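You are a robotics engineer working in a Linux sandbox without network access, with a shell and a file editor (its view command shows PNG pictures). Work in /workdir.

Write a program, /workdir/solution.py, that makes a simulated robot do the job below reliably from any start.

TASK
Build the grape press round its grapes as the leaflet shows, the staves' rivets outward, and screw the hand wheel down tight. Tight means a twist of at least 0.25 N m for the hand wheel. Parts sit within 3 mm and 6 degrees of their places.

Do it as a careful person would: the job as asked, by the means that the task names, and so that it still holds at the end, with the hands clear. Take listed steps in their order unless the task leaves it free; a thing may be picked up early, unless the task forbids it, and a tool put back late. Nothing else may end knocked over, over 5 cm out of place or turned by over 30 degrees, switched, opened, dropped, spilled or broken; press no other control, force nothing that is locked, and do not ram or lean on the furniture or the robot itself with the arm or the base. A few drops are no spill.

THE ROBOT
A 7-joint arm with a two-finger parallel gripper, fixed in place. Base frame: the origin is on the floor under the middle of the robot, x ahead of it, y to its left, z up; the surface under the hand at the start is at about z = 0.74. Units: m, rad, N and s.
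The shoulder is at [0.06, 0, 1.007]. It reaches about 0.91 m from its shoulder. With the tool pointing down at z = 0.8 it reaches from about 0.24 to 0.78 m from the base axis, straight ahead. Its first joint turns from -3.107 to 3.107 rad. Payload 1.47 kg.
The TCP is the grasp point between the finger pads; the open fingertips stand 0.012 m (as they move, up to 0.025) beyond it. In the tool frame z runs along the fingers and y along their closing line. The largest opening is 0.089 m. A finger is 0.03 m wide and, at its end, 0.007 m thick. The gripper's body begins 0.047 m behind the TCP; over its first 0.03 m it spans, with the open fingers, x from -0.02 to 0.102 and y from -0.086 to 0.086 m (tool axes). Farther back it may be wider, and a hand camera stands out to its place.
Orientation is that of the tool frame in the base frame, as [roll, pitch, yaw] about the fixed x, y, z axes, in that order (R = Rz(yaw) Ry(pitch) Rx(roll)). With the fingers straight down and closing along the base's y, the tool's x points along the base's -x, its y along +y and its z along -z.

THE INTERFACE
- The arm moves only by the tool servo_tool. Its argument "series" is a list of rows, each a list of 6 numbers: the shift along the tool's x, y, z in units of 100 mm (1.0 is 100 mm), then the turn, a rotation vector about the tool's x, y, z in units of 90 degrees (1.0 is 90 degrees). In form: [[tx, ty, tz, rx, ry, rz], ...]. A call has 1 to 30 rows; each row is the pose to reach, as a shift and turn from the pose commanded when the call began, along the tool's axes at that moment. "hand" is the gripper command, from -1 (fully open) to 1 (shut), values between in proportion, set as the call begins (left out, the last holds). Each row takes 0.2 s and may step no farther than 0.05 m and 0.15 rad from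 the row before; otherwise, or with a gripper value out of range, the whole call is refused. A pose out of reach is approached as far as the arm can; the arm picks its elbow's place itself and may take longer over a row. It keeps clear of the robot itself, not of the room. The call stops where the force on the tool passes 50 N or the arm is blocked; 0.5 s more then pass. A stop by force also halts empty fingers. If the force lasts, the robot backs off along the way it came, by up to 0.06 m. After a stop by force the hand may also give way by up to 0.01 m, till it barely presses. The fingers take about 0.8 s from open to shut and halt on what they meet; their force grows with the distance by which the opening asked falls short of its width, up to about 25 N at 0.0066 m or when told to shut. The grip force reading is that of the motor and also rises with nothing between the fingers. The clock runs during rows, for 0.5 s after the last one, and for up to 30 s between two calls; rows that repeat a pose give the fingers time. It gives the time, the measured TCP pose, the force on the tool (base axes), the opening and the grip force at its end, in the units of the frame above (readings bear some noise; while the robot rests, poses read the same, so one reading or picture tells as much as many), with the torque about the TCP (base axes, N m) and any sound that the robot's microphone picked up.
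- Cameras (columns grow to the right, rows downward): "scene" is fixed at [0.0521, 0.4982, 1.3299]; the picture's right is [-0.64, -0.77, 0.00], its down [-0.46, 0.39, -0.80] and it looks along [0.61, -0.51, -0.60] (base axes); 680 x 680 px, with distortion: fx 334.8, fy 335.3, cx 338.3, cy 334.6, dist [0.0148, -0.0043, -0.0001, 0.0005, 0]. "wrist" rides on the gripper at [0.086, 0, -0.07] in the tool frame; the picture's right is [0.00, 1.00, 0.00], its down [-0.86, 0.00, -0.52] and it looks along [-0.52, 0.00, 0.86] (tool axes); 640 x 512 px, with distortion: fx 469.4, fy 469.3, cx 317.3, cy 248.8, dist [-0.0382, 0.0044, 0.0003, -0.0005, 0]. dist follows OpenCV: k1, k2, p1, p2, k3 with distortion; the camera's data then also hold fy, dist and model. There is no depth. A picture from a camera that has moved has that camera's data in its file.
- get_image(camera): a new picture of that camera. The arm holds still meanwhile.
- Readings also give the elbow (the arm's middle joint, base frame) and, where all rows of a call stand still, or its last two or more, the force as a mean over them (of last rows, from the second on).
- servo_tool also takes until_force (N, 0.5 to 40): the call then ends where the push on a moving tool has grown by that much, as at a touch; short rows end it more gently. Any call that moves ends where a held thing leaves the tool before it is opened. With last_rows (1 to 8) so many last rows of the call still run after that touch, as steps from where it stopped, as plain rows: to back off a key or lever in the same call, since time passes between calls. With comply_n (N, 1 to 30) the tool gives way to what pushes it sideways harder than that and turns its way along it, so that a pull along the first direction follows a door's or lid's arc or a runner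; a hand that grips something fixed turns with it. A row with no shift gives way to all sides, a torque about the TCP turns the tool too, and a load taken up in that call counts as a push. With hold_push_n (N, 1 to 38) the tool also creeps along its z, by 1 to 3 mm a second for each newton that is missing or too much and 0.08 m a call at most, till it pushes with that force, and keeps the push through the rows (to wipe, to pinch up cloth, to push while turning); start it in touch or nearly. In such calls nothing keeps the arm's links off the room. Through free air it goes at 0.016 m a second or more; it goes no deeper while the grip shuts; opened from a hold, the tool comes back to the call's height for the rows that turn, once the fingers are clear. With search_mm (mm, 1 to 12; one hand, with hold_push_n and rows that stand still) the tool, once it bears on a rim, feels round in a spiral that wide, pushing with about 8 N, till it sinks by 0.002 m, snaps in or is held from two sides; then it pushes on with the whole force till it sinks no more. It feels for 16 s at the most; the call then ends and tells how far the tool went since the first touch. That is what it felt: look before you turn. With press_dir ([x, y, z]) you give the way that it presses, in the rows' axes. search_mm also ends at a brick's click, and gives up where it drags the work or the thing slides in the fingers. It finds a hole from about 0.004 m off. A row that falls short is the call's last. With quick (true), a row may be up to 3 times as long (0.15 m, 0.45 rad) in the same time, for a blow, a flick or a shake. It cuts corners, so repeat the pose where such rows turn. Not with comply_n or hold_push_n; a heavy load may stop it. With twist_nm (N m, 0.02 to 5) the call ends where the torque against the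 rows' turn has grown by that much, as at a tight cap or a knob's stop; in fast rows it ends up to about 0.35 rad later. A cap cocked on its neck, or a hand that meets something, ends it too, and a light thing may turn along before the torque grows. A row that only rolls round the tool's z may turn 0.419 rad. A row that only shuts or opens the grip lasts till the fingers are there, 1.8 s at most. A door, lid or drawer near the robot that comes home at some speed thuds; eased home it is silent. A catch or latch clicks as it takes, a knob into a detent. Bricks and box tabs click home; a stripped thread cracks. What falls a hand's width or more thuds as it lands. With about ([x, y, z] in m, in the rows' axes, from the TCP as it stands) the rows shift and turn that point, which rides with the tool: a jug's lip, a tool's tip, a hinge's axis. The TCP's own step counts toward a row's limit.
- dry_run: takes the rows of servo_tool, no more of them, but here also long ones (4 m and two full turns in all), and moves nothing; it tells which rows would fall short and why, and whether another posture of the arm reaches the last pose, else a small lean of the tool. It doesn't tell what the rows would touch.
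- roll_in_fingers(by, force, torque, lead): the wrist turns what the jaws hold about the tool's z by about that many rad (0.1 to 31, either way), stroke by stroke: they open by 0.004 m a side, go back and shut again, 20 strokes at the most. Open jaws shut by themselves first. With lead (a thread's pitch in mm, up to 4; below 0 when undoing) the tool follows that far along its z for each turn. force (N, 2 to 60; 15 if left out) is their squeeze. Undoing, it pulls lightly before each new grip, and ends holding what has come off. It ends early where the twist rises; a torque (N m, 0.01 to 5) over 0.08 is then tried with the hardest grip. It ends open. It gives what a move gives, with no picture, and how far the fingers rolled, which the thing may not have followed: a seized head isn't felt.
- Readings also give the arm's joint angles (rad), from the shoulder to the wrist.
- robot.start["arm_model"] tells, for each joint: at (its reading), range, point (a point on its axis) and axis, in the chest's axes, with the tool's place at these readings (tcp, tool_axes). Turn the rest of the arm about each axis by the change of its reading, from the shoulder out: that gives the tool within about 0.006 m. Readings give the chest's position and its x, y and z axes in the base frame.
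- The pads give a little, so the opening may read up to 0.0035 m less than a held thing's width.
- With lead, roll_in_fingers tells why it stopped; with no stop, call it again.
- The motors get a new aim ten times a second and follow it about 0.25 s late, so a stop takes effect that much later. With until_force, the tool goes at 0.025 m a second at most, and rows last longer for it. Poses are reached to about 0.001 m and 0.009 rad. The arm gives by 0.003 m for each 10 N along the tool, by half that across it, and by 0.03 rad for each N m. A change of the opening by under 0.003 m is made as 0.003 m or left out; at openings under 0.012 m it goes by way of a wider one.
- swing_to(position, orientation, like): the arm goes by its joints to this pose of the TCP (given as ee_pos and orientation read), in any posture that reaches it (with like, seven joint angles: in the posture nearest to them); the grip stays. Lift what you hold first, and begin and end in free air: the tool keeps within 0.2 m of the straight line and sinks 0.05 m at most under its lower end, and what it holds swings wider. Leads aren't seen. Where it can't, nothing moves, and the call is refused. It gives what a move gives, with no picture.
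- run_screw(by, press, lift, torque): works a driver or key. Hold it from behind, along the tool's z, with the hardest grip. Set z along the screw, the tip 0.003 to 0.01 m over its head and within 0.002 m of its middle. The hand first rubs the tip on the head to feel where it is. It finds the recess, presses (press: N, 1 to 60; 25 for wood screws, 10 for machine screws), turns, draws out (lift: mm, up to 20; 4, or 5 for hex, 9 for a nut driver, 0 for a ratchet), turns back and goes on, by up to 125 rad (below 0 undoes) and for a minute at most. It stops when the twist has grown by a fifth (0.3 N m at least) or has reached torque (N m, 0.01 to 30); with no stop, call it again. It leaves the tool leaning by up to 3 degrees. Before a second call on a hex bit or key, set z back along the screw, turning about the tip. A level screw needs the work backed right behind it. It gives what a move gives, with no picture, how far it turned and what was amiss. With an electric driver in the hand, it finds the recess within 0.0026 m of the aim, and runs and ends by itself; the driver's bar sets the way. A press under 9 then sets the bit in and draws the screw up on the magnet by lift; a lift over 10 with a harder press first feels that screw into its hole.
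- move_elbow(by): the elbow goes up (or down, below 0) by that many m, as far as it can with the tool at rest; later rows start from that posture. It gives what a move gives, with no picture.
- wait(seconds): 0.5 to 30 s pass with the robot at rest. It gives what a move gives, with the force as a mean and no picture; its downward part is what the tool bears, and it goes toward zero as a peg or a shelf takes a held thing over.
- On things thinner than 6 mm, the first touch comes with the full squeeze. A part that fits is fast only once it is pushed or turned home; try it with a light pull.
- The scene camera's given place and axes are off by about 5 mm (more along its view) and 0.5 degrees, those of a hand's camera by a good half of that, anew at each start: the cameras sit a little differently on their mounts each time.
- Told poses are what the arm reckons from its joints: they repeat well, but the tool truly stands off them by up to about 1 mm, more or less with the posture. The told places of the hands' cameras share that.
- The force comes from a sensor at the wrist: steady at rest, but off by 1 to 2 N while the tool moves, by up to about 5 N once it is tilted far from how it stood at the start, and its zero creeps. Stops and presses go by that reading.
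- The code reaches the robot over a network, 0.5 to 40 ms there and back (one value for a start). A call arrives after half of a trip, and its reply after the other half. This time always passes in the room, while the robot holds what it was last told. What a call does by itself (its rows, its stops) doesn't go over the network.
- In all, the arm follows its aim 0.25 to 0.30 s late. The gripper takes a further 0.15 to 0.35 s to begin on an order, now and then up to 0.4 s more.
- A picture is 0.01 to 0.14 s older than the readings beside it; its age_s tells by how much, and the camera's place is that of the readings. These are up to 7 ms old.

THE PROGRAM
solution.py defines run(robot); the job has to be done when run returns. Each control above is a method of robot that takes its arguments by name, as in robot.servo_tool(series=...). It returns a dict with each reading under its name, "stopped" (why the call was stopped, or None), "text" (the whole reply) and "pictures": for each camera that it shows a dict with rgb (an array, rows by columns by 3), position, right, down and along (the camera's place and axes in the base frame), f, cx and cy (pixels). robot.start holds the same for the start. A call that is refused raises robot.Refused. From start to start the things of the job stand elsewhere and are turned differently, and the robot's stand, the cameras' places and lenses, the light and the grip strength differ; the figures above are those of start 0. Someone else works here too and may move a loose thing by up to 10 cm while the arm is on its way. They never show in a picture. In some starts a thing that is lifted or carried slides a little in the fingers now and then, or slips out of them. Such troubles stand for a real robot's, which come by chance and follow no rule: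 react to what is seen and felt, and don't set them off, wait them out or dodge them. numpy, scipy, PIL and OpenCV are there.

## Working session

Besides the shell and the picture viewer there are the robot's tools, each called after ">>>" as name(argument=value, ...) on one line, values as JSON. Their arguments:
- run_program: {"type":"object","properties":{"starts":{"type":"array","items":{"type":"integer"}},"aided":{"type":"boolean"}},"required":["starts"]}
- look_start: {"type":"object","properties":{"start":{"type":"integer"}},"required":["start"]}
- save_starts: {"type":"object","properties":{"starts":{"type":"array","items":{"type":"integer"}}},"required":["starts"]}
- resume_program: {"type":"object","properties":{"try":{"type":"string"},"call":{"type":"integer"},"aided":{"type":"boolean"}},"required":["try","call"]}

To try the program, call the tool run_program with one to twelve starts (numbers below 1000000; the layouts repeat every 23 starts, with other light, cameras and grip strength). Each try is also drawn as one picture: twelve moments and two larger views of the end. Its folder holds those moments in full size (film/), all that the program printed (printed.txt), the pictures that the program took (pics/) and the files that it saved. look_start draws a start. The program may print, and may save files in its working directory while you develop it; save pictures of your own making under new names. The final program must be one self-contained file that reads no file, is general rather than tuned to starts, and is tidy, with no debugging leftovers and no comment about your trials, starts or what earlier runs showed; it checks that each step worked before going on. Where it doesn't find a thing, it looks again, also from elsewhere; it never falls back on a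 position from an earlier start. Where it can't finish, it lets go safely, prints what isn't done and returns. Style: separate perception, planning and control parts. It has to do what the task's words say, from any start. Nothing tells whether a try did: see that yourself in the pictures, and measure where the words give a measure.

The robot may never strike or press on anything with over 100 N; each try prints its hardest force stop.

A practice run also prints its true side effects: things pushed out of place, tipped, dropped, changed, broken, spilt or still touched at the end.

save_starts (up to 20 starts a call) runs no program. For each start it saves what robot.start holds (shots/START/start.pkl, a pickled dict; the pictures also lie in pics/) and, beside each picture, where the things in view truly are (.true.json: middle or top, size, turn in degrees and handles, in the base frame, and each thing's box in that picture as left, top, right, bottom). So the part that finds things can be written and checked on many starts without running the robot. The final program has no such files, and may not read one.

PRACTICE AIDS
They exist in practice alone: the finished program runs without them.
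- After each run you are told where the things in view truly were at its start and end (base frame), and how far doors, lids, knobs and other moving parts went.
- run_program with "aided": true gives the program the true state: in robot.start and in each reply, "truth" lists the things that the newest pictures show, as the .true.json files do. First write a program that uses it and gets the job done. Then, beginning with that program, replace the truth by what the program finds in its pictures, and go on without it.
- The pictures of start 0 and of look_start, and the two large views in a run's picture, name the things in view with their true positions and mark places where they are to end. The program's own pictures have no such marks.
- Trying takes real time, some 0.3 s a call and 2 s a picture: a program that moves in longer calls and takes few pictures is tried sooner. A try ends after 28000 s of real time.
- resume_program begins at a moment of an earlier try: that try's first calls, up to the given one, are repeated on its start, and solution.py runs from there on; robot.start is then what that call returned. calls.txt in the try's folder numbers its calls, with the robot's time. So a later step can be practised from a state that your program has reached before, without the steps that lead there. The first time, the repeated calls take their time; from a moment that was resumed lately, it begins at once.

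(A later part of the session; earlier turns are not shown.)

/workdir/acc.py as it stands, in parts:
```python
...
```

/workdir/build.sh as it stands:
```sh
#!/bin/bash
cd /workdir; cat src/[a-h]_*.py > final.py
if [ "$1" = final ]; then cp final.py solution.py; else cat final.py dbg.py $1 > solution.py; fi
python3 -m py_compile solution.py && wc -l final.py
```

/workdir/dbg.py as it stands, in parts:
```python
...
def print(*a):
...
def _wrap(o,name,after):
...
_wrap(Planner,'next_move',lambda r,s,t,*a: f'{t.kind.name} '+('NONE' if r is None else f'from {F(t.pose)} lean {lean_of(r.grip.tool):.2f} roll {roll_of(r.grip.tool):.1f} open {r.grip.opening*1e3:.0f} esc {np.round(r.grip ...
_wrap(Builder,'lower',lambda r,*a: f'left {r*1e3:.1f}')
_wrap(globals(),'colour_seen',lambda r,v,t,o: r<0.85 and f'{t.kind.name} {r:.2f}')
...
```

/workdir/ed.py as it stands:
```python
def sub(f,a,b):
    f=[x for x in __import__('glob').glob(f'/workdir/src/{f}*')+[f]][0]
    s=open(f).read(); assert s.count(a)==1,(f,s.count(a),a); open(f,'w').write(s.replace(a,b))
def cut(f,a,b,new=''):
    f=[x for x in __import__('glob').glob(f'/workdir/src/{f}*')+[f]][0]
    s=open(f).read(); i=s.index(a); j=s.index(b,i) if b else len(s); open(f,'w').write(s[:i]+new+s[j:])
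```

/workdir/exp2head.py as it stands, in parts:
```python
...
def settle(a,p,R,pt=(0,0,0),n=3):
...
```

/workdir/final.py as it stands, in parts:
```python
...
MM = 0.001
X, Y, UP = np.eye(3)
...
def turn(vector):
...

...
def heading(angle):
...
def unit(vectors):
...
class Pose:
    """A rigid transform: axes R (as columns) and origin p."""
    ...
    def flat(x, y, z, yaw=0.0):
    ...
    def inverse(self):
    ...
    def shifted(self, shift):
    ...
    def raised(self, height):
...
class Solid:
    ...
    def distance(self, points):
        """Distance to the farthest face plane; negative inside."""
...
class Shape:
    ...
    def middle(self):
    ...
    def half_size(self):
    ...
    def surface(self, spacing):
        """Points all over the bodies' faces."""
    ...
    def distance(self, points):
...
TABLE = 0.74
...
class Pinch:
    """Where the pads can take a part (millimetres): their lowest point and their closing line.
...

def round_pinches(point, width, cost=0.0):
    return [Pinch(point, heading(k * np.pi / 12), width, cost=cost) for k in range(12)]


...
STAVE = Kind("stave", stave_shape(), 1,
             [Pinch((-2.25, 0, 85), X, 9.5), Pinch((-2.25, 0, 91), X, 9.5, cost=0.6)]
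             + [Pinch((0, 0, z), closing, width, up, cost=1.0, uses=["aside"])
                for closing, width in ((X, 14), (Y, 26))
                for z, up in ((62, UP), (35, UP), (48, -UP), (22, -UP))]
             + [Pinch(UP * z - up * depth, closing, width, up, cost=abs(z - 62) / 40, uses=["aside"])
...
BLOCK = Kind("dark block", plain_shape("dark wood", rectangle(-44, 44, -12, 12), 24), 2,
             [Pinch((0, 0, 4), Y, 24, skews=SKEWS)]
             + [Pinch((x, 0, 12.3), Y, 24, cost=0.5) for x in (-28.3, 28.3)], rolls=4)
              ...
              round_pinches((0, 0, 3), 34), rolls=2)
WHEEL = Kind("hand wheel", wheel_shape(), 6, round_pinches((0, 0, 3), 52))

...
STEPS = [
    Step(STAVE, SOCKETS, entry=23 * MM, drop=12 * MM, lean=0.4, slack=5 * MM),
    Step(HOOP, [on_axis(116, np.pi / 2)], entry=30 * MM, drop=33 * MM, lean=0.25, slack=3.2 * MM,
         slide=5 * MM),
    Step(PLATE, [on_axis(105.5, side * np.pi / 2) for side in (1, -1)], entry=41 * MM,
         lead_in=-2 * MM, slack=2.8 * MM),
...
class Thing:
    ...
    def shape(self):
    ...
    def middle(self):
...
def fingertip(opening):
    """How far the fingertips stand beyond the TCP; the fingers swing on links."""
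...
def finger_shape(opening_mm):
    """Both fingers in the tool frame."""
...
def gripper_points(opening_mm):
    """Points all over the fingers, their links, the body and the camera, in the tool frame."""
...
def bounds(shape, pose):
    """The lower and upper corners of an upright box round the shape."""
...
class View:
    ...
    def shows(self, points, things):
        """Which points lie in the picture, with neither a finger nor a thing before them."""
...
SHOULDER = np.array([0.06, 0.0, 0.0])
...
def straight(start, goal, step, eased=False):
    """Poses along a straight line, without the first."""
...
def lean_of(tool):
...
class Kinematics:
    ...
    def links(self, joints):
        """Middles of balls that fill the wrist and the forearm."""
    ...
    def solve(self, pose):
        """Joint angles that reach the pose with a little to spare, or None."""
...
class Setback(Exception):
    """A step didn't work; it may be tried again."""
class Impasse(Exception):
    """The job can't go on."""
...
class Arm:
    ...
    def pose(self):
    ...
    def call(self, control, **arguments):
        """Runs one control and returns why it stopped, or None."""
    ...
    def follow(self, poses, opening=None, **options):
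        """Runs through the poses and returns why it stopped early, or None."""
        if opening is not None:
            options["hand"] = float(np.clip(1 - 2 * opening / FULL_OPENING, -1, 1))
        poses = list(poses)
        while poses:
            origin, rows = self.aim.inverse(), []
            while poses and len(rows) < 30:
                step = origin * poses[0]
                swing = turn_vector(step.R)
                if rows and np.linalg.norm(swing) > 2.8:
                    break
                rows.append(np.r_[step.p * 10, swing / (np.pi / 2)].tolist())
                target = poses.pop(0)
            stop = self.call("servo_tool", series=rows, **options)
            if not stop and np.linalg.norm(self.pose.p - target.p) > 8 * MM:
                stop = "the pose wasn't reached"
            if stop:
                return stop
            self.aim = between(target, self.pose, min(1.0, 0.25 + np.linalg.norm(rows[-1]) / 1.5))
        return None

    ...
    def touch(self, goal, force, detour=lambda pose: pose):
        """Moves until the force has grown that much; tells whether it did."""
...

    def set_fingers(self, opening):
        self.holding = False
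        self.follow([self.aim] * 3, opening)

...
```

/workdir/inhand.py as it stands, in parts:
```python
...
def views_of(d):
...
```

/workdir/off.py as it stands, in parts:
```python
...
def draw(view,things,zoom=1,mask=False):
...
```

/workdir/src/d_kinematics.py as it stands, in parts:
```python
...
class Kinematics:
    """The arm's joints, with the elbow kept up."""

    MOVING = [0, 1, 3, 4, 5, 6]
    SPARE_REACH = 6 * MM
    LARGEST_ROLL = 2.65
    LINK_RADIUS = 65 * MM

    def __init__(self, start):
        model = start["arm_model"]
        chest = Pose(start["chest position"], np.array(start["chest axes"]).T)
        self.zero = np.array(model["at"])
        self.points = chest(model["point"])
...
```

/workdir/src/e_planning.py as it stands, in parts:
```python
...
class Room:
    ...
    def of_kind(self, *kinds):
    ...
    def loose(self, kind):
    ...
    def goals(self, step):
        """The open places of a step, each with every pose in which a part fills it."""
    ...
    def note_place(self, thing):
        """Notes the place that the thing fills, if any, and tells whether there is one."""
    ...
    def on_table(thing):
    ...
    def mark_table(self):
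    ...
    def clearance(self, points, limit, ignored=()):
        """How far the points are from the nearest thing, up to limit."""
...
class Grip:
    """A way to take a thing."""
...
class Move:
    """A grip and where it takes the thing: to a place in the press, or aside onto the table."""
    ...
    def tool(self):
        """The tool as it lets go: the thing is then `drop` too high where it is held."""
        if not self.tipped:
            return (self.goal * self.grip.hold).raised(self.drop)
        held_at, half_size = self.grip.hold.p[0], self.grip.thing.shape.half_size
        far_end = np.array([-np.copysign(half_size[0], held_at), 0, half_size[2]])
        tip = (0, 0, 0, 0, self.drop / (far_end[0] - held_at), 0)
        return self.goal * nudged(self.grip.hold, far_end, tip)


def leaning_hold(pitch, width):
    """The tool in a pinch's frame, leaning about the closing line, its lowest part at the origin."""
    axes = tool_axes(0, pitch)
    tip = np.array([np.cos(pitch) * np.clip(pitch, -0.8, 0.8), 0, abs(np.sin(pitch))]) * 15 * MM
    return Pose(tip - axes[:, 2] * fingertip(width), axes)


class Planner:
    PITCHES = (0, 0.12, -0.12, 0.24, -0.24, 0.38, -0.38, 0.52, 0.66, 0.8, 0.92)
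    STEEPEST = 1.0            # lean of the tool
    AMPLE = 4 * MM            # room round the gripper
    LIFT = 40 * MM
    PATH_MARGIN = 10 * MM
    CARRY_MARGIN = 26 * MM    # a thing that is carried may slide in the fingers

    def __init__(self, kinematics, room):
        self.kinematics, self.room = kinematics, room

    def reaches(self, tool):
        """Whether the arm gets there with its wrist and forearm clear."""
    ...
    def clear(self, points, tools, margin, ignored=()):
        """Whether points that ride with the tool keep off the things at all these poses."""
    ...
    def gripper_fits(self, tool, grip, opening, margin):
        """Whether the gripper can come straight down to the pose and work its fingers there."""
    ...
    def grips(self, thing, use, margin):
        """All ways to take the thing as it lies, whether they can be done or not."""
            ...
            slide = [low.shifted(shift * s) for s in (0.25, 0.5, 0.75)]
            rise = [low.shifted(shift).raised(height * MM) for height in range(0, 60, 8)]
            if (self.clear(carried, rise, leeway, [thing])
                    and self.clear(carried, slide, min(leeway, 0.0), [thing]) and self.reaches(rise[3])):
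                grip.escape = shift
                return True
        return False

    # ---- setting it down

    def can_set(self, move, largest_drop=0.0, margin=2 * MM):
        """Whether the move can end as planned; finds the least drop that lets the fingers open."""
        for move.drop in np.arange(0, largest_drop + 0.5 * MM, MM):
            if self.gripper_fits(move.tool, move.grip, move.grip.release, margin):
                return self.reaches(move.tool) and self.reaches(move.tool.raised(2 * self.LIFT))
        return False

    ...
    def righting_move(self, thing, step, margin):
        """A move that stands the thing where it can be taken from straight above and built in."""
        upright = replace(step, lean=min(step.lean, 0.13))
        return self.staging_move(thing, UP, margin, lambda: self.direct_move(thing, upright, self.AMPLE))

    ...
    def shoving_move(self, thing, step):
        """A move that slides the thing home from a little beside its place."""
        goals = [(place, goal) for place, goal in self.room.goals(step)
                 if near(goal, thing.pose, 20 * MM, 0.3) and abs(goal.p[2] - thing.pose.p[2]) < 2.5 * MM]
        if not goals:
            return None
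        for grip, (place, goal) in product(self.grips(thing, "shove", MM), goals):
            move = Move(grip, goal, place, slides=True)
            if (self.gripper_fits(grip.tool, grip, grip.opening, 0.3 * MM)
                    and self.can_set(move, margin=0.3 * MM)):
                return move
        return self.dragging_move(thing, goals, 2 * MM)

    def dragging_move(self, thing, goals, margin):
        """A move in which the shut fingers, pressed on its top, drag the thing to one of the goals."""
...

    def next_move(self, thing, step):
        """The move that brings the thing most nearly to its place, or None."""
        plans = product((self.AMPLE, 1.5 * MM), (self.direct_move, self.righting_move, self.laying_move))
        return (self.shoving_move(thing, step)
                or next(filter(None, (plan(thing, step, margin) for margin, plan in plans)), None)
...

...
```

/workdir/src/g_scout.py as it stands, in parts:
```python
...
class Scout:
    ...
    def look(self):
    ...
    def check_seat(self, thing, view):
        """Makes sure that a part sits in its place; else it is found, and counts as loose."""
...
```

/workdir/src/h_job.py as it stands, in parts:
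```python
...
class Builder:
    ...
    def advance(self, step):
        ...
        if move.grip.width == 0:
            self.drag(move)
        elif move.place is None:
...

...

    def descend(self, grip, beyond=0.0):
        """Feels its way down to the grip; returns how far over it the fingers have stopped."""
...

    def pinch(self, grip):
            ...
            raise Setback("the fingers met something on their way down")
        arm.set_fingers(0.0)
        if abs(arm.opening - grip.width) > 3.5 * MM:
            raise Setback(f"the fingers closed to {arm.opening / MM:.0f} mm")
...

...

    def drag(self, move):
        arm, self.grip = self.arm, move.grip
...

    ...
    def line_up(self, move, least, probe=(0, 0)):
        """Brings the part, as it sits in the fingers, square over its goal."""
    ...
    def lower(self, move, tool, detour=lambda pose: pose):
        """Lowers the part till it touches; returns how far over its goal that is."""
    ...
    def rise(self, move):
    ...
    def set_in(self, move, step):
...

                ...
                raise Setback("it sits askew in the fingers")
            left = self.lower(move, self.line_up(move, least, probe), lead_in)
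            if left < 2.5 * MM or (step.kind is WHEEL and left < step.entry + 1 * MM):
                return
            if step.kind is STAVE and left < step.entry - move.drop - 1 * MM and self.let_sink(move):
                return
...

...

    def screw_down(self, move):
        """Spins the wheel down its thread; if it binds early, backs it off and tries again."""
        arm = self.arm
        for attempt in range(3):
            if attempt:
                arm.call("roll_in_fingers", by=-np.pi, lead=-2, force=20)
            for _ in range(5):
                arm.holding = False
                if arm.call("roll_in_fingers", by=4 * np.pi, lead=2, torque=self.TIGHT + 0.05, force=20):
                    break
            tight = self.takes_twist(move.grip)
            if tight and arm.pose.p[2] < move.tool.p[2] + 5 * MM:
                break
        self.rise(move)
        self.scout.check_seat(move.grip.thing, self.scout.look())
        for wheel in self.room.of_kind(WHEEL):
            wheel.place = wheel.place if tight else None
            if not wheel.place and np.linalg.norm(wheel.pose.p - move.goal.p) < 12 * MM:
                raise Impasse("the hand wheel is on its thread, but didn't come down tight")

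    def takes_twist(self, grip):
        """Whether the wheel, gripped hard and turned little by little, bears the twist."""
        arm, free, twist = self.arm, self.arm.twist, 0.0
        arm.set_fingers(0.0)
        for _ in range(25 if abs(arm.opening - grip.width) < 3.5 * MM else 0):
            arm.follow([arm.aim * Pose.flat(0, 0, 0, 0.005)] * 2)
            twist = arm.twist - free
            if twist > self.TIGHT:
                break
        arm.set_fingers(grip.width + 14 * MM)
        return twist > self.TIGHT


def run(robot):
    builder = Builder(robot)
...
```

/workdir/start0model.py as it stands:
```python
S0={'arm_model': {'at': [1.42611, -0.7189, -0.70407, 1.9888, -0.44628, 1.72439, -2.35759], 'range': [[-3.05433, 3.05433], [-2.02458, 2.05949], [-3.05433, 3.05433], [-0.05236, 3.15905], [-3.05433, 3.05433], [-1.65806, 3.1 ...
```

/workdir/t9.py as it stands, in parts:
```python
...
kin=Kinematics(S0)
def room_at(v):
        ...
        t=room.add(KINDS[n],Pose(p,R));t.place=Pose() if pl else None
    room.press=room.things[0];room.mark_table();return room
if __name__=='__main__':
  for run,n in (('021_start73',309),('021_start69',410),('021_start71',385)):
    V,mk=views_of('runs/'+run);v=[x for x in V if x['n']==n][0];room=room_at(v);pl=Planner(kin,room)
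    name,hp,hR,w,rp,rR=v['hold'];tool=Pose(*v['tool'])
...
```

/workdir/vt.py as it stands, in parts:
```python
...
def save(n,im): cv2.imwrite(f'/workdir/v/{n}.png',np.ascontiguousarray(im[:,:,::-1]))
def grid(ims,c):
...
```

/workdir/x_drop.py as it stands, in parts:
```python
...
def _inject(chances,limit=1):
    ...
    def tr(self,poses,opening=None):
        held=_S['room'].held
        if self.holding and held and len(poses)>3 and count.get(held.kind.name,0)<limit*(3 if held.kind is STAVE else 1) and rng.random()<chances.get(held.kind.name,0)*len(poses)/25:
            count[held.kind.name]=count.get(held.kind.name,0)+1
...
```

```bash
cd /workdir && for s in 68 69 72 74 75 76; do echo "== $s"; n=$(grep "hold_seen hand wheel" runs/022_start$s/log.txt | tail -1 | sed 's/^\[\([0-9]*\).*/\1/'); awk -v a=$n '{n=substr($1,2)+0; if(n>a+1) print}' runs/022_start$s/log.txt | grep -E "lower|roll_in|servo_tool 2 |seat_pose" | sed "s/ t[0-9]*\]/]/; s/servo_tool//; s/{[^}]*}//; s/roll_in_fingers 0/R/; s/F \[[^]]*\]//; s/J3.*//; s/| truth.*//; s/ 2  ([^)]*) w[0-9.]*  \[[^,]*,[^,]*,/T/; s/  */ /g; s/^\[[0-9]*\]//" | tr -d '\n'; echo; done; grep -n "def seat_pose" -A32 src/c_perception.py
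```

```text
== 68
 lower left 10.5 0.0s R (549.9,0.8,214.9,14.7,t0.8) w74.8 [0.02, 0.0, -0.02]  R (550.1,0.9,213.0,14.4,t1.3) w74.8 [0.03, -0.01, -0.01]  R (549.8,0.7,209.4,14.4,t0.8) w75.7 [0.0, 0.01, -0.01]  R (549.8,0.6,209.2,33.0,t0.8) w74.8 [0.05, 0.01, -0.02]  T 0.04]  T 0.16]  T 0.23]  T 0.37]  seat_pose hand wheel n1 fit 0.70 d[-0.5, -0.4, -0.0]r[0.0, -0.0, 16.4] 
== 69
 lower left 10.6 0.0s R (550.2,49.8,215.2,-0.5,t0.8) w65.1 [-0.03, -0.1, 0.02]  R (551.0,49.8,213.0,-0.5,t1.1) w65.1 [-0.02, -0.09, 0.01]  R (550.6,49.8,208.5,-0.7,t1.1) w65.1 [-0.03, -0.09, 0.02]  R (550.8,49.4,208.5,-36.5,t0.9) w65.6 [-0.04, -0.09, 0.03]  T 0.12]  T 0.13]  T 0.16]  T 0.12]  T 0.41]  seat_pose hand wheel n1 fit 0.60 d[-0.3, 0.7, -0.0]r[-0.0, -0.0, -21.3] 
== 72
 lower left 12.9 0.0s R (500.3,-50.2,217.2,15.3,t1.3) w74.7 [0.03, -0.05, 0.0]  R (500.0,-50.3,214.2,15.0,t1.4) w74.7 [-0.02, -0.02, 0.0]  R (500.3,-50.5,210.5,14.9,t1.9) w74.7 [0.01, 0.02, -0.01]  R (500.7,-49.9,209.4,53.4,t0.9) w76.0 [0.04, 0.01, -0.01]  T 0.23]  T 0.09]  T 0.17]  T 0.13]  T 0.13]  T 0.49]  seat_pose hand wheel n1 fit 0.67 d[-0.4, -0.8, -0.0]r[0.0, -0.0, -21.2] 
== 74
 lower left 13.2 0.0s R (599.4,50.1,216.4,15.2,t0.2) w74.8 [0.05, -0.03, -0.01]  R (599.3,50.1,213.1,15.0,t0.1) w74.8 [0.01, -0.03, -0.01]  R (600.0,49.9,210.1,15.2,t0.9) w74.8 [0.01, 0.02, -0.02]  R (599.9,49.8,209.5,54.0,t1.1) w74.8 [-0.02, -0.03, -0.02]  T -0.19]  T 0.05]  T 0.26]  T 0.44]  seat_pose hand wheel n1 fit 0.67 d[-0.7, -0.8, -0.0]r[0.0, -0.0, -20.6] 
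== 75
 lower left 13.1 0.0s R (450.3,150.7,217.3,29.9,t0.7) w65.6 [0.11, -0.07, 0.01]  R (449.9,150.5,212.5,29.5,t1.3) w65.1 [0.08, 0.0, 0.01]  R (450.3,150.9,208.5,29.1,t1.3) w66.0 [0.1, -0.05, 0.01]  R (450.6,151.6,207.5,62.4,t1.2) w64.9 [0.12, -0.02, 0.01]  T 0.18]  T 0.04]  T 0.23]  T 0.39]  seat_pose hand wheel n1 fit 0.65 d[-0.7, -0.4, -0.0]r[0.0, -0.0, -14.4] 
== 76
 lower left 11.3 0.0s R (550.3,-0.1,217.1,-0.4,t1.3) w65.6 [0.2, -0.01, -0.03]  R (550.5,-0.2,213.5,-0.1,t1.3) w65.1 [0.15, -0.02, -0.04]  R (550.2,0.0,209.4,-0.8,t1.4) w65.1 [0.15, -0.05, -0.01]  R (550.3,0.4,208.3,42.7,t1.0) w65.9 [0.15, -0.04, -0.02]  T 0.13]  T 0.3]  T 0.45]  seat_pose hand wheel n1 fit 0.74 d[-0.6, -0.4, -0.0]r[0.0, -0.0, -0.6] 
319:def seat_pose(views, thing, others):
320-    """The pose of a part that lies flat, at or a little beside where it ought to, and the fit."""
321-    def fitted(x, y, yaw):
322-        start = Thing(thing.kind, nudged(thing.pose, thing.middle, (x, y, 0, 0, 0, yaw)))
323-        return refine(views, start, others, (3 * MM, 3 * MM, 0, 0, 0, 0.05), (14, 10, 6, 4, 2, 2))
324-
325-    pose, fit = fitted(0, 0, 0)
326-    if fit > 0.65:
327-        return pose, fit
328-    shifts = (0, -8 * MM, 8 * MM)
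329-    rival = max((fitted(*start) for start in product(shifts, shifts, (0, -0.3, 0.3))),
330-                key=lambda find: find[1])
331-    return rival if rival[1] > fit + 0.12 else (pose, fit)
332-
333-
334-class Silhouette:
335-    """Weighs poses of a thing near a spot: by the area (m2) of its outline that shows a colour
336-    which no known thing explains, less the area that shows another colour."""
337-
338-    def __init__(self, views, known, kind, spot):
339-        self.views, self.shape, self.votes = views, kind.shape, []
340-        for view in views:
341-            colour, distance = kind.colours[0], np.linalg.norm(spot - view.camera.p)
342-            lit = within(view.tones[2], (-1.15, 9), 0.4)
343-            votes = view.unexplained(colour, known) - (1 - view.share(colour)) * lit
344-            votes *= view.uncovered([]) * (view.depths(known) > distance)
345-            self.votes.append(votes * (distance / view.lens[0, 0]) ** 2 / len(views))
346-
347-    def score(self, pose):
348-        total = 0.0
349-        for view, votes in zip(self.views, self.votes):
350-            mask = np.zeros(votes.shape, np.uint8)
351-            for solid in self.shape.solids:
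```

```bash
cd /workdir && cat > blk.py <<'E'
import re,glob,sys,numpy as np
A=[]
for d in sorted(sum((glob.glob(f'runs/{r}*') for r in sys.argv[1:]),[])):
    L=open(d+'/log.txt').read().split('\n')
    for i,l in enumerate(L):
        if '] release' not in l: continue
        v=[float(x) for x in re.findall(r'-?\d+\.\d+',l.split('release')[1])];s=np.sign(v[3])
        m=next((x for x in L[i:i+7] if 'seat_pose dark' in x),None)
        if not m: continue
        e=[float(x) for x in re.findall(r'-?\d+\.\d+',m.split('fit')[1])]
        t=e[7:9] if 'truth dark' in m and abs(e[7])<5 else [np.nan]*2
        A.append([v[1]*s,e[2]*s,(e[2]-t[1])*s,(e[2]-v[1])*s,e[1],abs(v[3])])
        print(d[5:],'toward held end: release %.1f seen %.1f true %.1f seen-release %.1f | x %.1f tip %.0f'%tuple(A[-1]))
print(np.nanmean(A,0).round(2),np.nanstd(A,0).round(2))
E
python3 blk.py 022
```

```text
022_start68 toward held end: release -0.6 seen -0.0 true nan seen-release 0.6 | x 0.8 tip 9
022_start68 toward held end: release -0.4 seen -1.7 true -1.0 seen-release -1.3 | x 1.0 tip 7
022_start69 toward held end: release -0.6 seen -1.2 true nan seen-release -0.6 | x -0.5 tip 10
022_start69 toward held end: release -0.2 seen -0.7 true -2.0 seen-release -0.5 | x 0.1 tip 8
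022_start70 toward held end: release -1.2 seen -2.1 true -0.9 seen-release -0.9 | x -0.6 tip 8
022_start70 toward held end: release 0.1 seen -0.8 true nan seen-release -0.9 | x 0.2 tip 7
022_start72 toward held end: release -0.9 seen -2.6 true -2.4 seen-release -1.7 | x -0.2 tip 10
022_start72 toward held end: release -1.2 seen -2.8 true nan seen-release -1.6 | x 0.5 tip 8
022_start74 toward held end: release -0.2 seen -0.5 true -2.3 seen-release -0.3 | x 0.6 tip 8
022_start74 toward held end: release 0.2 seen 1.9 true nan seen-release 1.7 | x 0.0 tip 8
022_start75 toward held end: release 0.2 seen -1.5 true -1.1 seen-release -1.7 | x -0.6 tip 9
022_start75 toward held end: release -0.5 seen -0.1 true nan seen-release 0.4 | x 0.2 tip 10
022_start76 toward held end: release -0.7 seen -1.2 true -1.3 seen-release -0.5 | x -0.1 tip 11
022_start76 toward held end: release -0.3 seen -1.2 true nan seen-release -0.9 | x -0.2 tip 8
022_start78 toward held end: release -0.1 seen 0.1 true -0.2 seen-release 0.2 | x 0.7 tip 8
[-0.43 -0.96 -1.4  -0.53  0.13  8.43] [0.44 1.14 0.72 0.92 0.49 1.17]
```

```bash
cd /workdir && cp -r src /tmp/src_bak4 && python3 - <<'E'
from ed import *
sub('e_','''        """The tool as it lets go: the thing is then `drop` too high where it is held."""
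''','''        """The tool as it lets go: the thing is then `drop` too high where it is held.

        A tipped thing's far foot is set a little short, since it slides on as the thing drops."""
''')
sub('e_','''0, half_size[2]])''','''0, 2 * half_size[2]])''')
cut('e_','''        return self.dragging_move(thing, goals, 2 * MM)''','''    def next_move''','''        place, goal = goals[0]
        ends = [thing.shape.middle + X * thing.shape.half_size[0] * share for share in (0.7, -0.7)]
        pushes = [(thing.pose(end), way * (way @ (goal(end) - thing.pose(end))))
                  for end in ends for way in thing.pose.R.T[:2]]
        point, shift = max(pushes, key=lambda push: np.linalg.norm(push[1]))
        return self.raking_move(thing, point, shift, 1.0 * MM, place)

    def rakes(self, thing, point, way):
        """Poses in which the shut fingers lean over the thing's rear edge, to push that point on."""
        skin = thing.pose(thing.shape.surface(3 * MM))
        behind = Pose.flat(*point[:2], skin[:, 2].max(), np.arctan2(-way[1], -way[0]))
        for (depth, aside, skew), pitch in product(self.RAKES, self.PITCHES[5:]):
            tool = (behind * Pose.flat(thing.shape.radius + 30 * MM, aside * MM, -depth * MM,
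                                       skew + np.pi * (pitch < 0)) * leaning_hold(pitch, 0.0))
            for _ in range(8):
                gap = finger_shape(0).distance(tool.inverse()(skin)).min()
                tool = tool.shifted(way * gap)
            if gap < 0.2 * MM:
                yield tool

    def raking_move(self, thing, point, shift, margin, place=None):
        """A move in which the shut fingers push the thing by that shift, or None."""
        for contact in self.rakes(thing, point, unit(shift)):
            start = contact.shifted(-unit(shift) * (margin + 1.5 * MM))
            grip = Grip(thing, 0.0, thing.pose.inverse() * contact, start)
            move = Move(grip, thing.pose.shifted(shift), place, slides=True)
            way = straight(start, move.tool, 10 * MM)
            if (self.gripper_fits(start, grip, 0.0, margin) and self.reaches(start.raised(self.LIFT))
                    and self.clear(gripper_points(0), way, margin, [thing])
                    and all(map(self.reaches, [start] + way))):
                return move
        return None

    def freeing_move(self, thing):
        """A move that pushes a low thing over the table to a freer spot."""
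        def worth(shift):
            spot = thing.middle + shift
            return (self.room.clearance(spot + np.outer([0, 0.05, 0.1], UP), 0.12, [thing])
                    - abs(np.linalg.norm((spot - SHOULDER)[:2]) - 0.5))

        def stays_clear(shift):
            way = [thing.pose.shifted(shift * share) for share in (0.3, 0.65, 1)]
            return (self.room.table.distance(thing.middle + shift)[0] < -40 * MM
                    and self.clear(thing.shape.surface(4 * MM), way, 0.0, [thing]))

        if bounds(thing.shape, thing.pose)[1][2] > TABLE + 40 * MM or not self.room.on_table(thing):
            return None
        square = thing.pose.R[:, np.argmin(np.abs(thing.pose.R[2]))]
        slants = (0,) if thing.kind.folds <= 2 else (0, np.pi / 6, -np.pi / 6)
        shifts = [turn(UP * (k * np.pi / 2 + slant)) @ square * length * MM
                  for k, slant, length in product(range(4), slants, (70, 35))]
        better = sorted((shift for shift in shifts if worth(shift) > worth(0) + 5 * MM), key=worth)
        moves = (self.raking_move(thing, thing.middle, shift, 4 * MM)
                 for shift in filter(stays_clear, reversed(better)))
        return next(filter(None, moves), None)

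''')
sub('e_','''    STEEPEST = 1.0 ''','''    RAKES = ((8, 0, 0), (8, 0, 0.5), (8, 0, -0.5), (3, 0, 0), (3, 8, 0), (3, -8, 0))  # mm deep, mm aside, skew
    STEEPEST = 1.0 ''')
cut('h_','''    def drag(self''','''    # ---- setting it down''','''    def rake(self, move):
        self.grip = move.grip
        self.descend(move.grip)
        self.arm.touch(move.tool, 3 * self.TOUCH)
        self.rise(move)

''')
sub('h_','self.drag(move)','self.rake(move)')
cut('h_','''    def descend(self''','''        arm.set_fingers(0.0)
        if abs(arm.opening - grip.width) > 3.5''','''    def descend(self, grip):
        self.arm.move(Pose((*grip.tool.p[:2], self.arm.aim.p[2]), grip.tool.R), grip.opening)
        self.arm.touch(grip.tool, self.TOUCH)
        if self.arm.pose.p[2] > grip.tool.p[2] + 2 * MM:
            raise Setback("the fingers met something on their way down")

    def pinch(self, grip):
        arm = self.arm
        self.descend(grip)
''')
sub('h_','''            left = self.lower(move, self.line_up(move, least, probe), lead_in)
''','''            left = self.lower(move, self.line_up(move, least, probe), lead_in)
            if step.tipped:
                arm.settle(move.tool)
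''')
sub('f_','''    def set_fingers(''','''    def settle(self, goal):
        """Takes out what is left of a small level error."""
        for _ in range(3):
            error = (goal.p - self.pose.p) * (1, 1, 0)
            if 0.5 * MM < np.linalg.norm(error) < 3 * MM:
                self.follow([self.aim.shifted(error)] * 2)

    def set_fingers(''')
cut('h_','''    def screw_down''','''    def takes_twist''','''    def screw_down(self, move):
        """Spins the wheel down its thread; if it binds early, backs it off and tries again."""
        arm, grip = self.arm, move.grip
        for attempt in range(3):
            if attempt:
                arm.touch(Pose(move.tool.p + UP * left, arm.aim.R), self.TOUCH)
                arm.call("roll_in_fingers", by=-2 * np.pi, lead=-2, force=20)
            for _ in range(5):
                arm.holding = False
                if arm.call("roll_in_fingers", by=4 * np.pi, lead=2, torque=self.TIGHT + 0.05, force=20):
                    break
            tight, left = self.takes_twist(grip), self.height_left(move)
            if tight and abs(left) < 3 * MM:
                break
        self.rise(move)
        self.scout.check_seat(grip.thing, self.scout.look())
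        for wheel in self.room.of_kind(WHEEL):
            wheel.place = wheel.place if tight and abs(left) < 3 * MM else None
            if not wheel.place and np.linalg.norm(wheel.pose.p - move.goal.p) < 20 * MM:
                raise Impasse("the hand wheel is on its thread, but didn't come down tight")

    def height_left(self, move):
        """Feels with the shut fingers how far over its place the wheel stands."""
        arm = self.arm
        top = Pose(move.goal(UP * (2 * WHEEL.shape.half_size[2] + fingertip(0.0))), arm.aim.R)
        arm.move(top.raised(25 * MM))
        arm.set_fingers(0.0)
        arm.touch(top.raised(-5 * MM), self.TOUCH)
        left = arm.pose.p[2] - top.p[2]
        arm.move(top.raised(25 * MM))
        arm.set_fingers(move.grip.width + 18 * MM)
        return left

''')
sub('dbg.py','''_wrap(Builder,'lower',''','''_wrap(Builder,'height_left',lambda r,*a: f'left {r*1e3:.1f}')
_wrap(Builder,'lower',''')
E
./build.sh; cat > t11.py <<'E'
from t9 import *
def F(p): return fmt(p)
def desc(mv):
    if mv is None: return 'NONE'
    g=mv.grip;return f"{'rake' if g.width==0 else 'slide' if mv.slides else 'aside' if mv.place is None else 'direct'} {F(g.thing.pose)}->{F(mv.goal)} lean {lean_of(g.tool):.2f} tool {F(g.tool)} drop {mv.drop*1e3:.0f}"
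if __name__=='__main__':
  for run,n,kinds in (('022_start78',305,(BLOCK,WHEEL)),('022_start75',338,(BLOCK,)),('022_start70',335,(BLOCK,)),('022_start72',326,(BLOCK,))):
    V,mk=views_of('runs/'+run);v=[x for x in V if x['n']==n][0];room=room_at(v);pl=Planner(kin,room)
    for kind in kinds:
        step=next(s for s in STEPS if s.kind is kind)
        for th in room.loose(kind):
          for k in range(3):
            t=time.time();mv=pl.next_move(th,step);print(run,kind.name,desc(mv),f'{time.time()-t:.0f}s',flush=True)
            if mv is None or mv.place is not None: break
            th.pose=mv.goal
E
OMP_NUM_THREADS=1 timeout 570 python3 t11.py
```

```text
2330 final.py
022_start78 dark block aside (799.4,-304.1,0.0,70.4)->(622.7,345.0,0.0,30.0) lean 0.80 tool (791.2,-308.9,32.1,30.3) drop 0 2s
022_start78 dark block direct (622.7,345.0,0.0,30.0)->(625.6,0.8,121.5,90.0) lean 0.12 tool (597.1,330.2,38.8,30.0) drop 14 1s
022_start78 hand wheel NONE 2s
022_start75 dark block direct (720.3,-204.1,0.0,94.5)->(426.3,149.8,121.5,-90.0) lean 0.12 tool (722.6,-233.5,38.8,-85.5) drop 14 0s
022_start70 dark block direct (538.5,-444.5,0.0,152.9)->(575.5,-1.0,121.5,89.9) lean 0.12 tool (512.2,-431.1,38.8,-27.1) drop 10 0s
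022_start70 dark block rake (625.2,-3.3,121.5,89.0)->(625.2,-1.0,121.5,89.0) lean 0.52 tool (616.3,-52.3,171.0,-91.0) drop 0 0s
022_start72 dark block rake (526.2,-51.8,121.5,89.5)->(526.2,-49.7,121.5,89.5) lean 0.52 tool (517.8,-100.9,171.0,-90.5) drop 0 0s
```

```bash
cd /workdir && python3 - <<'E'
from ed import *
sub('e_','lean=min(step.lean, 0.13))','lean=min(step.lean, 0.25))')
sub('t9.py',"room.press=room.things[0];room.mark_table();return room","""room.press=room.things[0];room.mark_table()
    for t in room.things:
        if t.place: room.note_place(t)
    return room""")
E
cat > t12.py <<'E'
from t11 import *
V,mk=views_of('runs/022_start78');v=[x for x in V if x['n']==305][0];room=room_at(v);pl=Planner(kin,room)
for t in room.things:
    if t.kind is not STAVE: print(t.kind.name,F(t.pose))
w=room.loose(WHEEL)[0]
best=sorted(V[:20],key=lambda v:-(lambda view:view.shows(w.middle[None],[]).sum()/np.linalg.norm(view.camera.p-w.middle))(mk(v)))
save('a',grid([draw(mk(x),room.things) for x in best[:2]],2))
for g in pl.grips(w,'aside',1.5*MM):
    j=kin.solve(g.tool)
    if j is None: continue
    print(F(g.tool),round(lean_of(g.tool),2),'self',round(w.shape.distance(g.hold(gripper_points(52))).min()*1e3,1),'fits',pl.gripper_fits(g.tool,g,g.opening,g.margin),round(room.clearance(g.tool(gripper_points(round(g.opening/MM))),0.02,[w])*1e3,1),'reach',pl.reaches(g.tool),pl.reaches(g.tool.raised(.04)),round(room.clearance(kin.links(j),0.1)*1e3))
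E
OMP_NUM_THREADS=1 timeout 570 python3 t12.py
```

```text
press (600.6,0.8,0.0,0.0)
leaflet (794.3,-16.1,-0.0,2.9)
rack (693.9,-163.7,0.0,-95.4)
rack (653.2,176.3,0.0,101.8)
hoop (601.2,1.1,116.0,89.9)
half plate (601.4,-0.1,105.5,-90.0)
half plate (600.7,1.0,105.5,89.7)
dark block (626.3,0.7,121.5,-90.0)
dark block (799.4,-304.1,0.0,70.4)
cross block (656.1,-367.1,-0.0,119.8)
washer (561.6,493.9,0.0,-2.9)
hand wheel (879.0,259.4,0.0,19.9)
(871.9,256.8,29.3,19.9) 0.8 self 1.2 fits False -21.1 reach True True 74
(871.4,258.8,29.3,4.9) 0.8 self -0.6 fits False -12.1 reach True True 76
(872.8,255.1,29.3,34.9) 0.8 self -0.6 fits False -27.5 reach True True 69
(869.2,255.9,28.4,19.9) 0.92 self 1.2 fits False -22.4 reach True True 80
(868.6,258.5,28.4,4.9) 0.92 self -0.6 fits False -12.3 reach False True 62
(870.4,253.4,28.4,34.9) 0.92 self -0.6 fits False -30.2 reach True True 75
(868.7,261.3,28.4,-10.1) 0.92 self -1.4 fits False -1.3 reach True True 91
```

View /workdir/v/a.png

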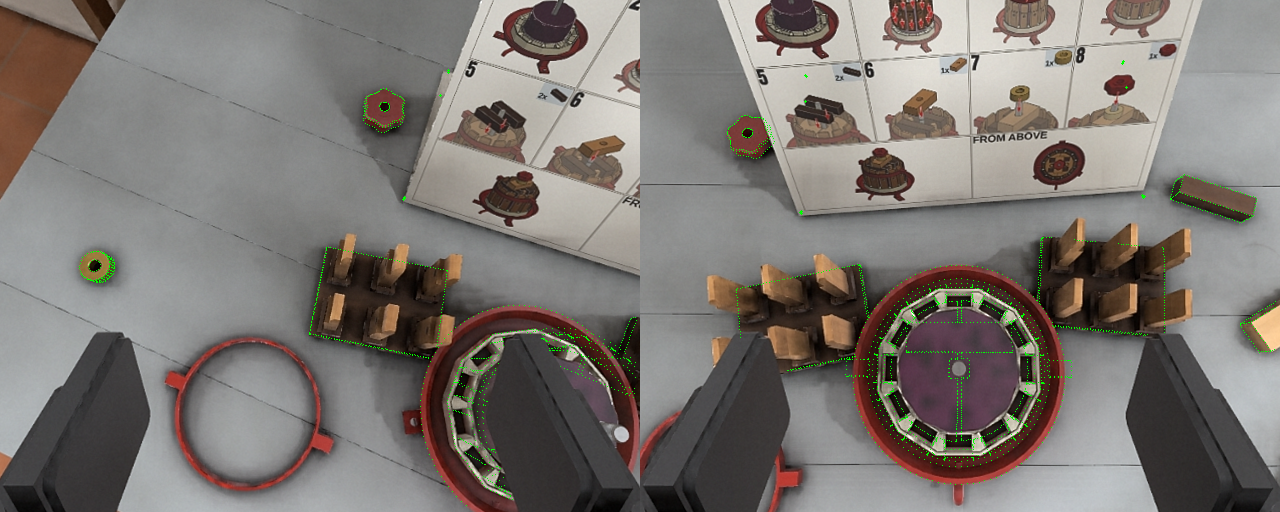

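```bash
cd /workdir && cat > t12.py <<'E'
from t11 import *
V,mk=views_of('runs/022_start78');v=[x for x in V if x['n']==305][0];room=room_at(v);pl=Planner(kin,room)
w=room.loose(WHEEL)[0]
for spare in (6,2):
  kin.SPARE_REACH=spare*MM
  for pitch in (0.8,0.92,1.04,1.16,1.28):
    out=f'{spare} {pitch}: '
    for yaw in range(-35,11,5):
        tool=Pose.flat(*w.pose.p[:2],TABLE+3*MM,np.radians(yaw))*leaning_hold(pitch,0.052)
        if not pl.reaches(tool): out+=f'{yaw}:- ';continue
        c=min(room.clearance(tool.raised(h*MM)(gripper_points(59)),0.03,[w]) for h in (0,10,25,45,70,100))
        out+=f'{yaw}:{c*1e3:.0f}{"" if pl.reaches(tool.raised(.04)) else "!"} '
    print(out)
E
OMP_NUM_THREADS=1 timeout 570 python3 t12.py; python3 -c "
from start0model import S0
print(S0['arm_model']['range'])"
```

```text
6 0.8: -35:- -30:- -25:- -20:- -15:- -10:- -5:- 0:-9 5:-12 10:-16 
6 0.92: -35:- -30:- -25:- -20:- -15:- -10:-1 -5:-5 0:-9 5:- 10:- 
6 1.04: -35:- -30:- -25:- -20:- -15:5 -10:0 -5:-4 0:-8 5:- 10:- 
6 1.16: -35:- -30:- -25:- -20:- -15:7 -10:2 -5:-4 0:-8 5:-13 10:- 
6 1.28: -35:- -30:- -25:- -20:- -15:- -10:- -5:- 0:- 5:- 10:- 
2 0.8: -35:- -30:- -25:- -20:- -15:- -10:- -5:-6 0:-9 5:-12 10:-16 
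2 0.92: -35:- -30:- -25:- -20:- -15:3 -10:-1 -5:-5 0:-9 5:- 10:- 
2 1.04: -35:- -30:- -25:- -20:- -15:5 -10:0 -5:-4 0:-8 5:- 10:- 
2 1.16: -35:- -30:- -25:- -20:13 -15:7 -10:2 -5:-4 0:-8 5:-13 10:- 
2 1.28: -35:- -30:- -25:- -20:15 -15:- -10:- -5:- 0:- 5:- 10:- 
[[-3.05433, 3.05433], [-2.02458, 2.05949], [-3.05433, 3.05433], [-0.05236, 3.15905], [-3.05433, 3.05433], [-1.65806, 3.10669], [-3.05433, 3.05433]]
```

```bash
cd /workdir && python3 - <<'E'
from ed import *
sub('e_','''np.array([np.cos(pitch) * np.clip(pitch, -0.8, 0.8), 0, abs(np.sin(pitch))]) * 15 * MM''','''np.array([np.clip(14 * pitch, -8, 8), 0, 15 * abs(np.sin(pitch))]) * MM''')
sub('e_','''0.52, 0.66, 0.8, 0.92)''','''0.52, 0.66, 0.8, 0.92, 1.04, 1.14)''')
sub('e_','''STEEPEST = 1.0 ''','''STEEPEST = 1.2 ''')
sub('b_','''def round_pinches(point, width, cost=0.0):
    return [Pinch(point, heading(k * np.pi / 12), width, cost=cost) for k in range(12)]''','''def round_pinches(point, width, cost=0.0, count=12):
    return [Pinch(point, heading(k * np.pi / count), width, cost=cost) for k in range(count)]''')
sub('b_','round_pinches((0, 0, 3), 52))','round_pinches((0, 0, 3), 52, count=36))')
sub('d_','SPARE_REACH = 6 * MM','SPARE_REACH = 4 * MM')
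E
OMP_NUM_THREADS=1 timeout 570 python3 t11.py; sed -n 1,58p src/d_kinematics.py
```

```text
022_start78 dark block aside (799.4,-304.1,0.0,70.4)->(622.7,345.0,0.0,30.0) lean 0.66 tool (793.2,-307.8,32.9,30.3) drop 0 2s
022_start78 dark block direct (622.7,345.0,0.0,30.0)->(575.6,0.8,121.5,90.0) lean 0.12 tool (597.0,330.2,38.8,30.0) drop 10 0s
022_start78 hand wheel aside (879.0,259.4,0.0,19.9)->(654.3,287.1,0.0,-30.0) lean 1.04 tool (868.2,262.4,27.2,-15.1) drop 0 4s
022_start78 hand wheel direct (654.3,287.1,0.0,-30.0)->(600.6,0.8,182.5,-120.0) lean 0.00 tool (654.3,287.1,25.3,75.0) drop 0 0s
022_start75 dark block direct (720.3,-204.1,0.0,94.5)->(476.3,149.9,121.5,-90.0) lean 0.12 tool (722.6,-233.6,38.8,-85.5) drop 10 0s
022_start70 dark block direct (538.5,-444.5,0.0,152.9)->(575.5,-1.0,121.5,89.9) lean 0.12 tool (512.1,-431.1,38.8,-27.1) drop 10 0s
022_start70 dark block rake (625.2,-3.3,121.5,89.0)->(625.2,-1.0,121.5,89.0) lean 0.52 tool (616.3,-52.3,171.0,-91.0) drop 0 0s
022_start72 dark block rake (526.2,-51.8,121.5,89.5)->(526.2,-49.7,121.5,89.5) lean 0.52 tool (517.8,-100.9,171.0,-90.5) drop 0 0s


# ======================================================================================
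# Planning: the arm's reach
# ======================================================================================

SHOULDER = np.array([0.06, 0.0, 0.0])
CAMERA_MOUNT = Pose((0.0863, 0.0, -0.0706),
                    np.column_stack([(0, 1, 0), (-0.856, 0, -0.517), (-0.517, 0, 0.856)]))


def tool_axes(bearing, pitch=0.0):
    """Fingers down, the camera on the side of bearing; pitch swings the fingers that way."""
    down = np.column_stack([heading(bearing), heading(bearing - np.pi / 2), -UP])
    return down @ turn((0, pitch, 0))


def azimuth(point):
    return float(np.arctan2(point[1] - SHOULDER[1], point[0] - SHOULDER[0]))


def to_polar(pose):
    """A tool pose as azimuth, radius, height, two leans and the wrist's roll."""
    angle = azimuth(pose.p)
    axes = turn(-UP * angle) @ pose.R
    lean = unit(np.cross(-UP, axes[:, 2])) * np.arccos(np.clip(-axes[2, 2], -1, 1))
    roll = Pose(R=turn(-lean) @ axes).yaw
    return np.array([angle, np.hypot(*(pose.p - SHOULDER)[:2]), pose.p[2], *lean[:2], roll])


def from_polar(polar):
    angle, radius, height, lean_x, lean_y, roll = polar
    return Pose(SHOULDER + heading(angle) * radius + UP * height,
                turn(UP * angle) @ turn((lean_x, lean_y, 0)) @ tool_axes(roll))


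def shares(rows, eased):
    """How much of a way is done after each row; eased, it starts and ends gently."""
    count = int(np.ceil(max(rows * (1.5 if eased else 1), 1)))
    done = np.arange(1, count + 1) / count
    return done * done * (3 - 2 * done) if eased else done


def straight(start, goal, step, eased=False):
    """Poses along a straight line, without the first."""
    rows = max(np.linalg.norm(goal.p - start.p) / step,
               np.linalg.norm(turn_vector(goal.R @ start.R.T)) / 0.13)
    return [between(start, goal, share) for share in shares(rows, eased)]


def arc(start, goal, step, eased=False):
    """Poses round the robot's axis, so that the wrist never rolls through its stop."""
    first, last = to_polar(start), to_polar(goal)
    change = last - first
    length = np.linalg.norm(change[:3] * (max(first[1], last[1]), 1, 1))
    swing = abs(change[0] + change[5]) + np.linalg.norm(change[3:5]) * (1 + abs(change[0]))
    return [from_polar(first + change * s)
            for s in shares(max(length / step, swing / 0.135), eased)]
```

```bash
cd /workdir && python3 lifts.py 022 | cut -c1-200 | tail -30; cat > x_c.py <<'E'

CHANCES={'stave':0.12,'hoop':0.25,'half plate':0.2,'dark block':0.25,'cross block':0.3,'washer':0.3,'hand wheel':0.3}
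E
python3 - <<'E'
from ed import *
sub('x_drop.py',"if self.holding and held and len(poses)>3","if self.holding and held and not _S.setdefault('far',any(np.linalg.norm((t.middle-SHOULDER)[:2])>0.85 for t in _S['room'].of_kind(WHEEL))) if held else False: pass\n        if self.holding and held and not _S['far'] and len(poses)>3")
s=open('x_drop.py').read()
s=s.replace("""        if self.holding and held and not _S.setdefault('far',any(np.linalg.norm((t.middle-SHOULDER)[:2])>0.85 for t in _S['room'].of_kind(WHEEL))) if held else False: pass
""","""        if held: _S.setdefault('far',any(np.linalg.norm((t.middle-SHOULDER)[:2])>0.85 for t in _S['room'].of_kind(WHEEL)))
""")
open('x_drop.py','w').write(s)
E
./build.sh "x_drop.py x_c.py"
```

```text
68 13 15 13 16 16 16 17 17 17 16 17 18 15 18 18 L19 L20 16 L48~-4,0 L13 63
69 15 15 16 12 16 16 18~4,0 16 15 17 16 18 14 17 18 L23 L20 16~15,-0 1!! 15 L14 62
70 13 16~3,-1 14 17 16~3,-1 17~9,-0 17 16 18 16 16 18 15 17 5!! 20 L16 L19 18 17 L14 61
72 13 12 16 15 16~4,-1 15 17 16~7,-0 17 16 17 20 15 16 18 L17 L20 17 15 66
74 13 16 16 13 16 17 16 17 16 18 17 L21 13 17 19 L22 L19 L13 16 16 66
75 15 16~14,-0 14 17 18 16 13 15 16 17 17 18 15 23 9!! 19 L16 L21~-1,-6 17 16~-2,8 65
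76 13 16 17 13 16 16 17 17 17 17 17 19 16 16 18 L16 L20 18 17 64
78 13 15 16 13 16 16 15 17 17 16 16 18 14 18 22 L22
2330 final.py
```

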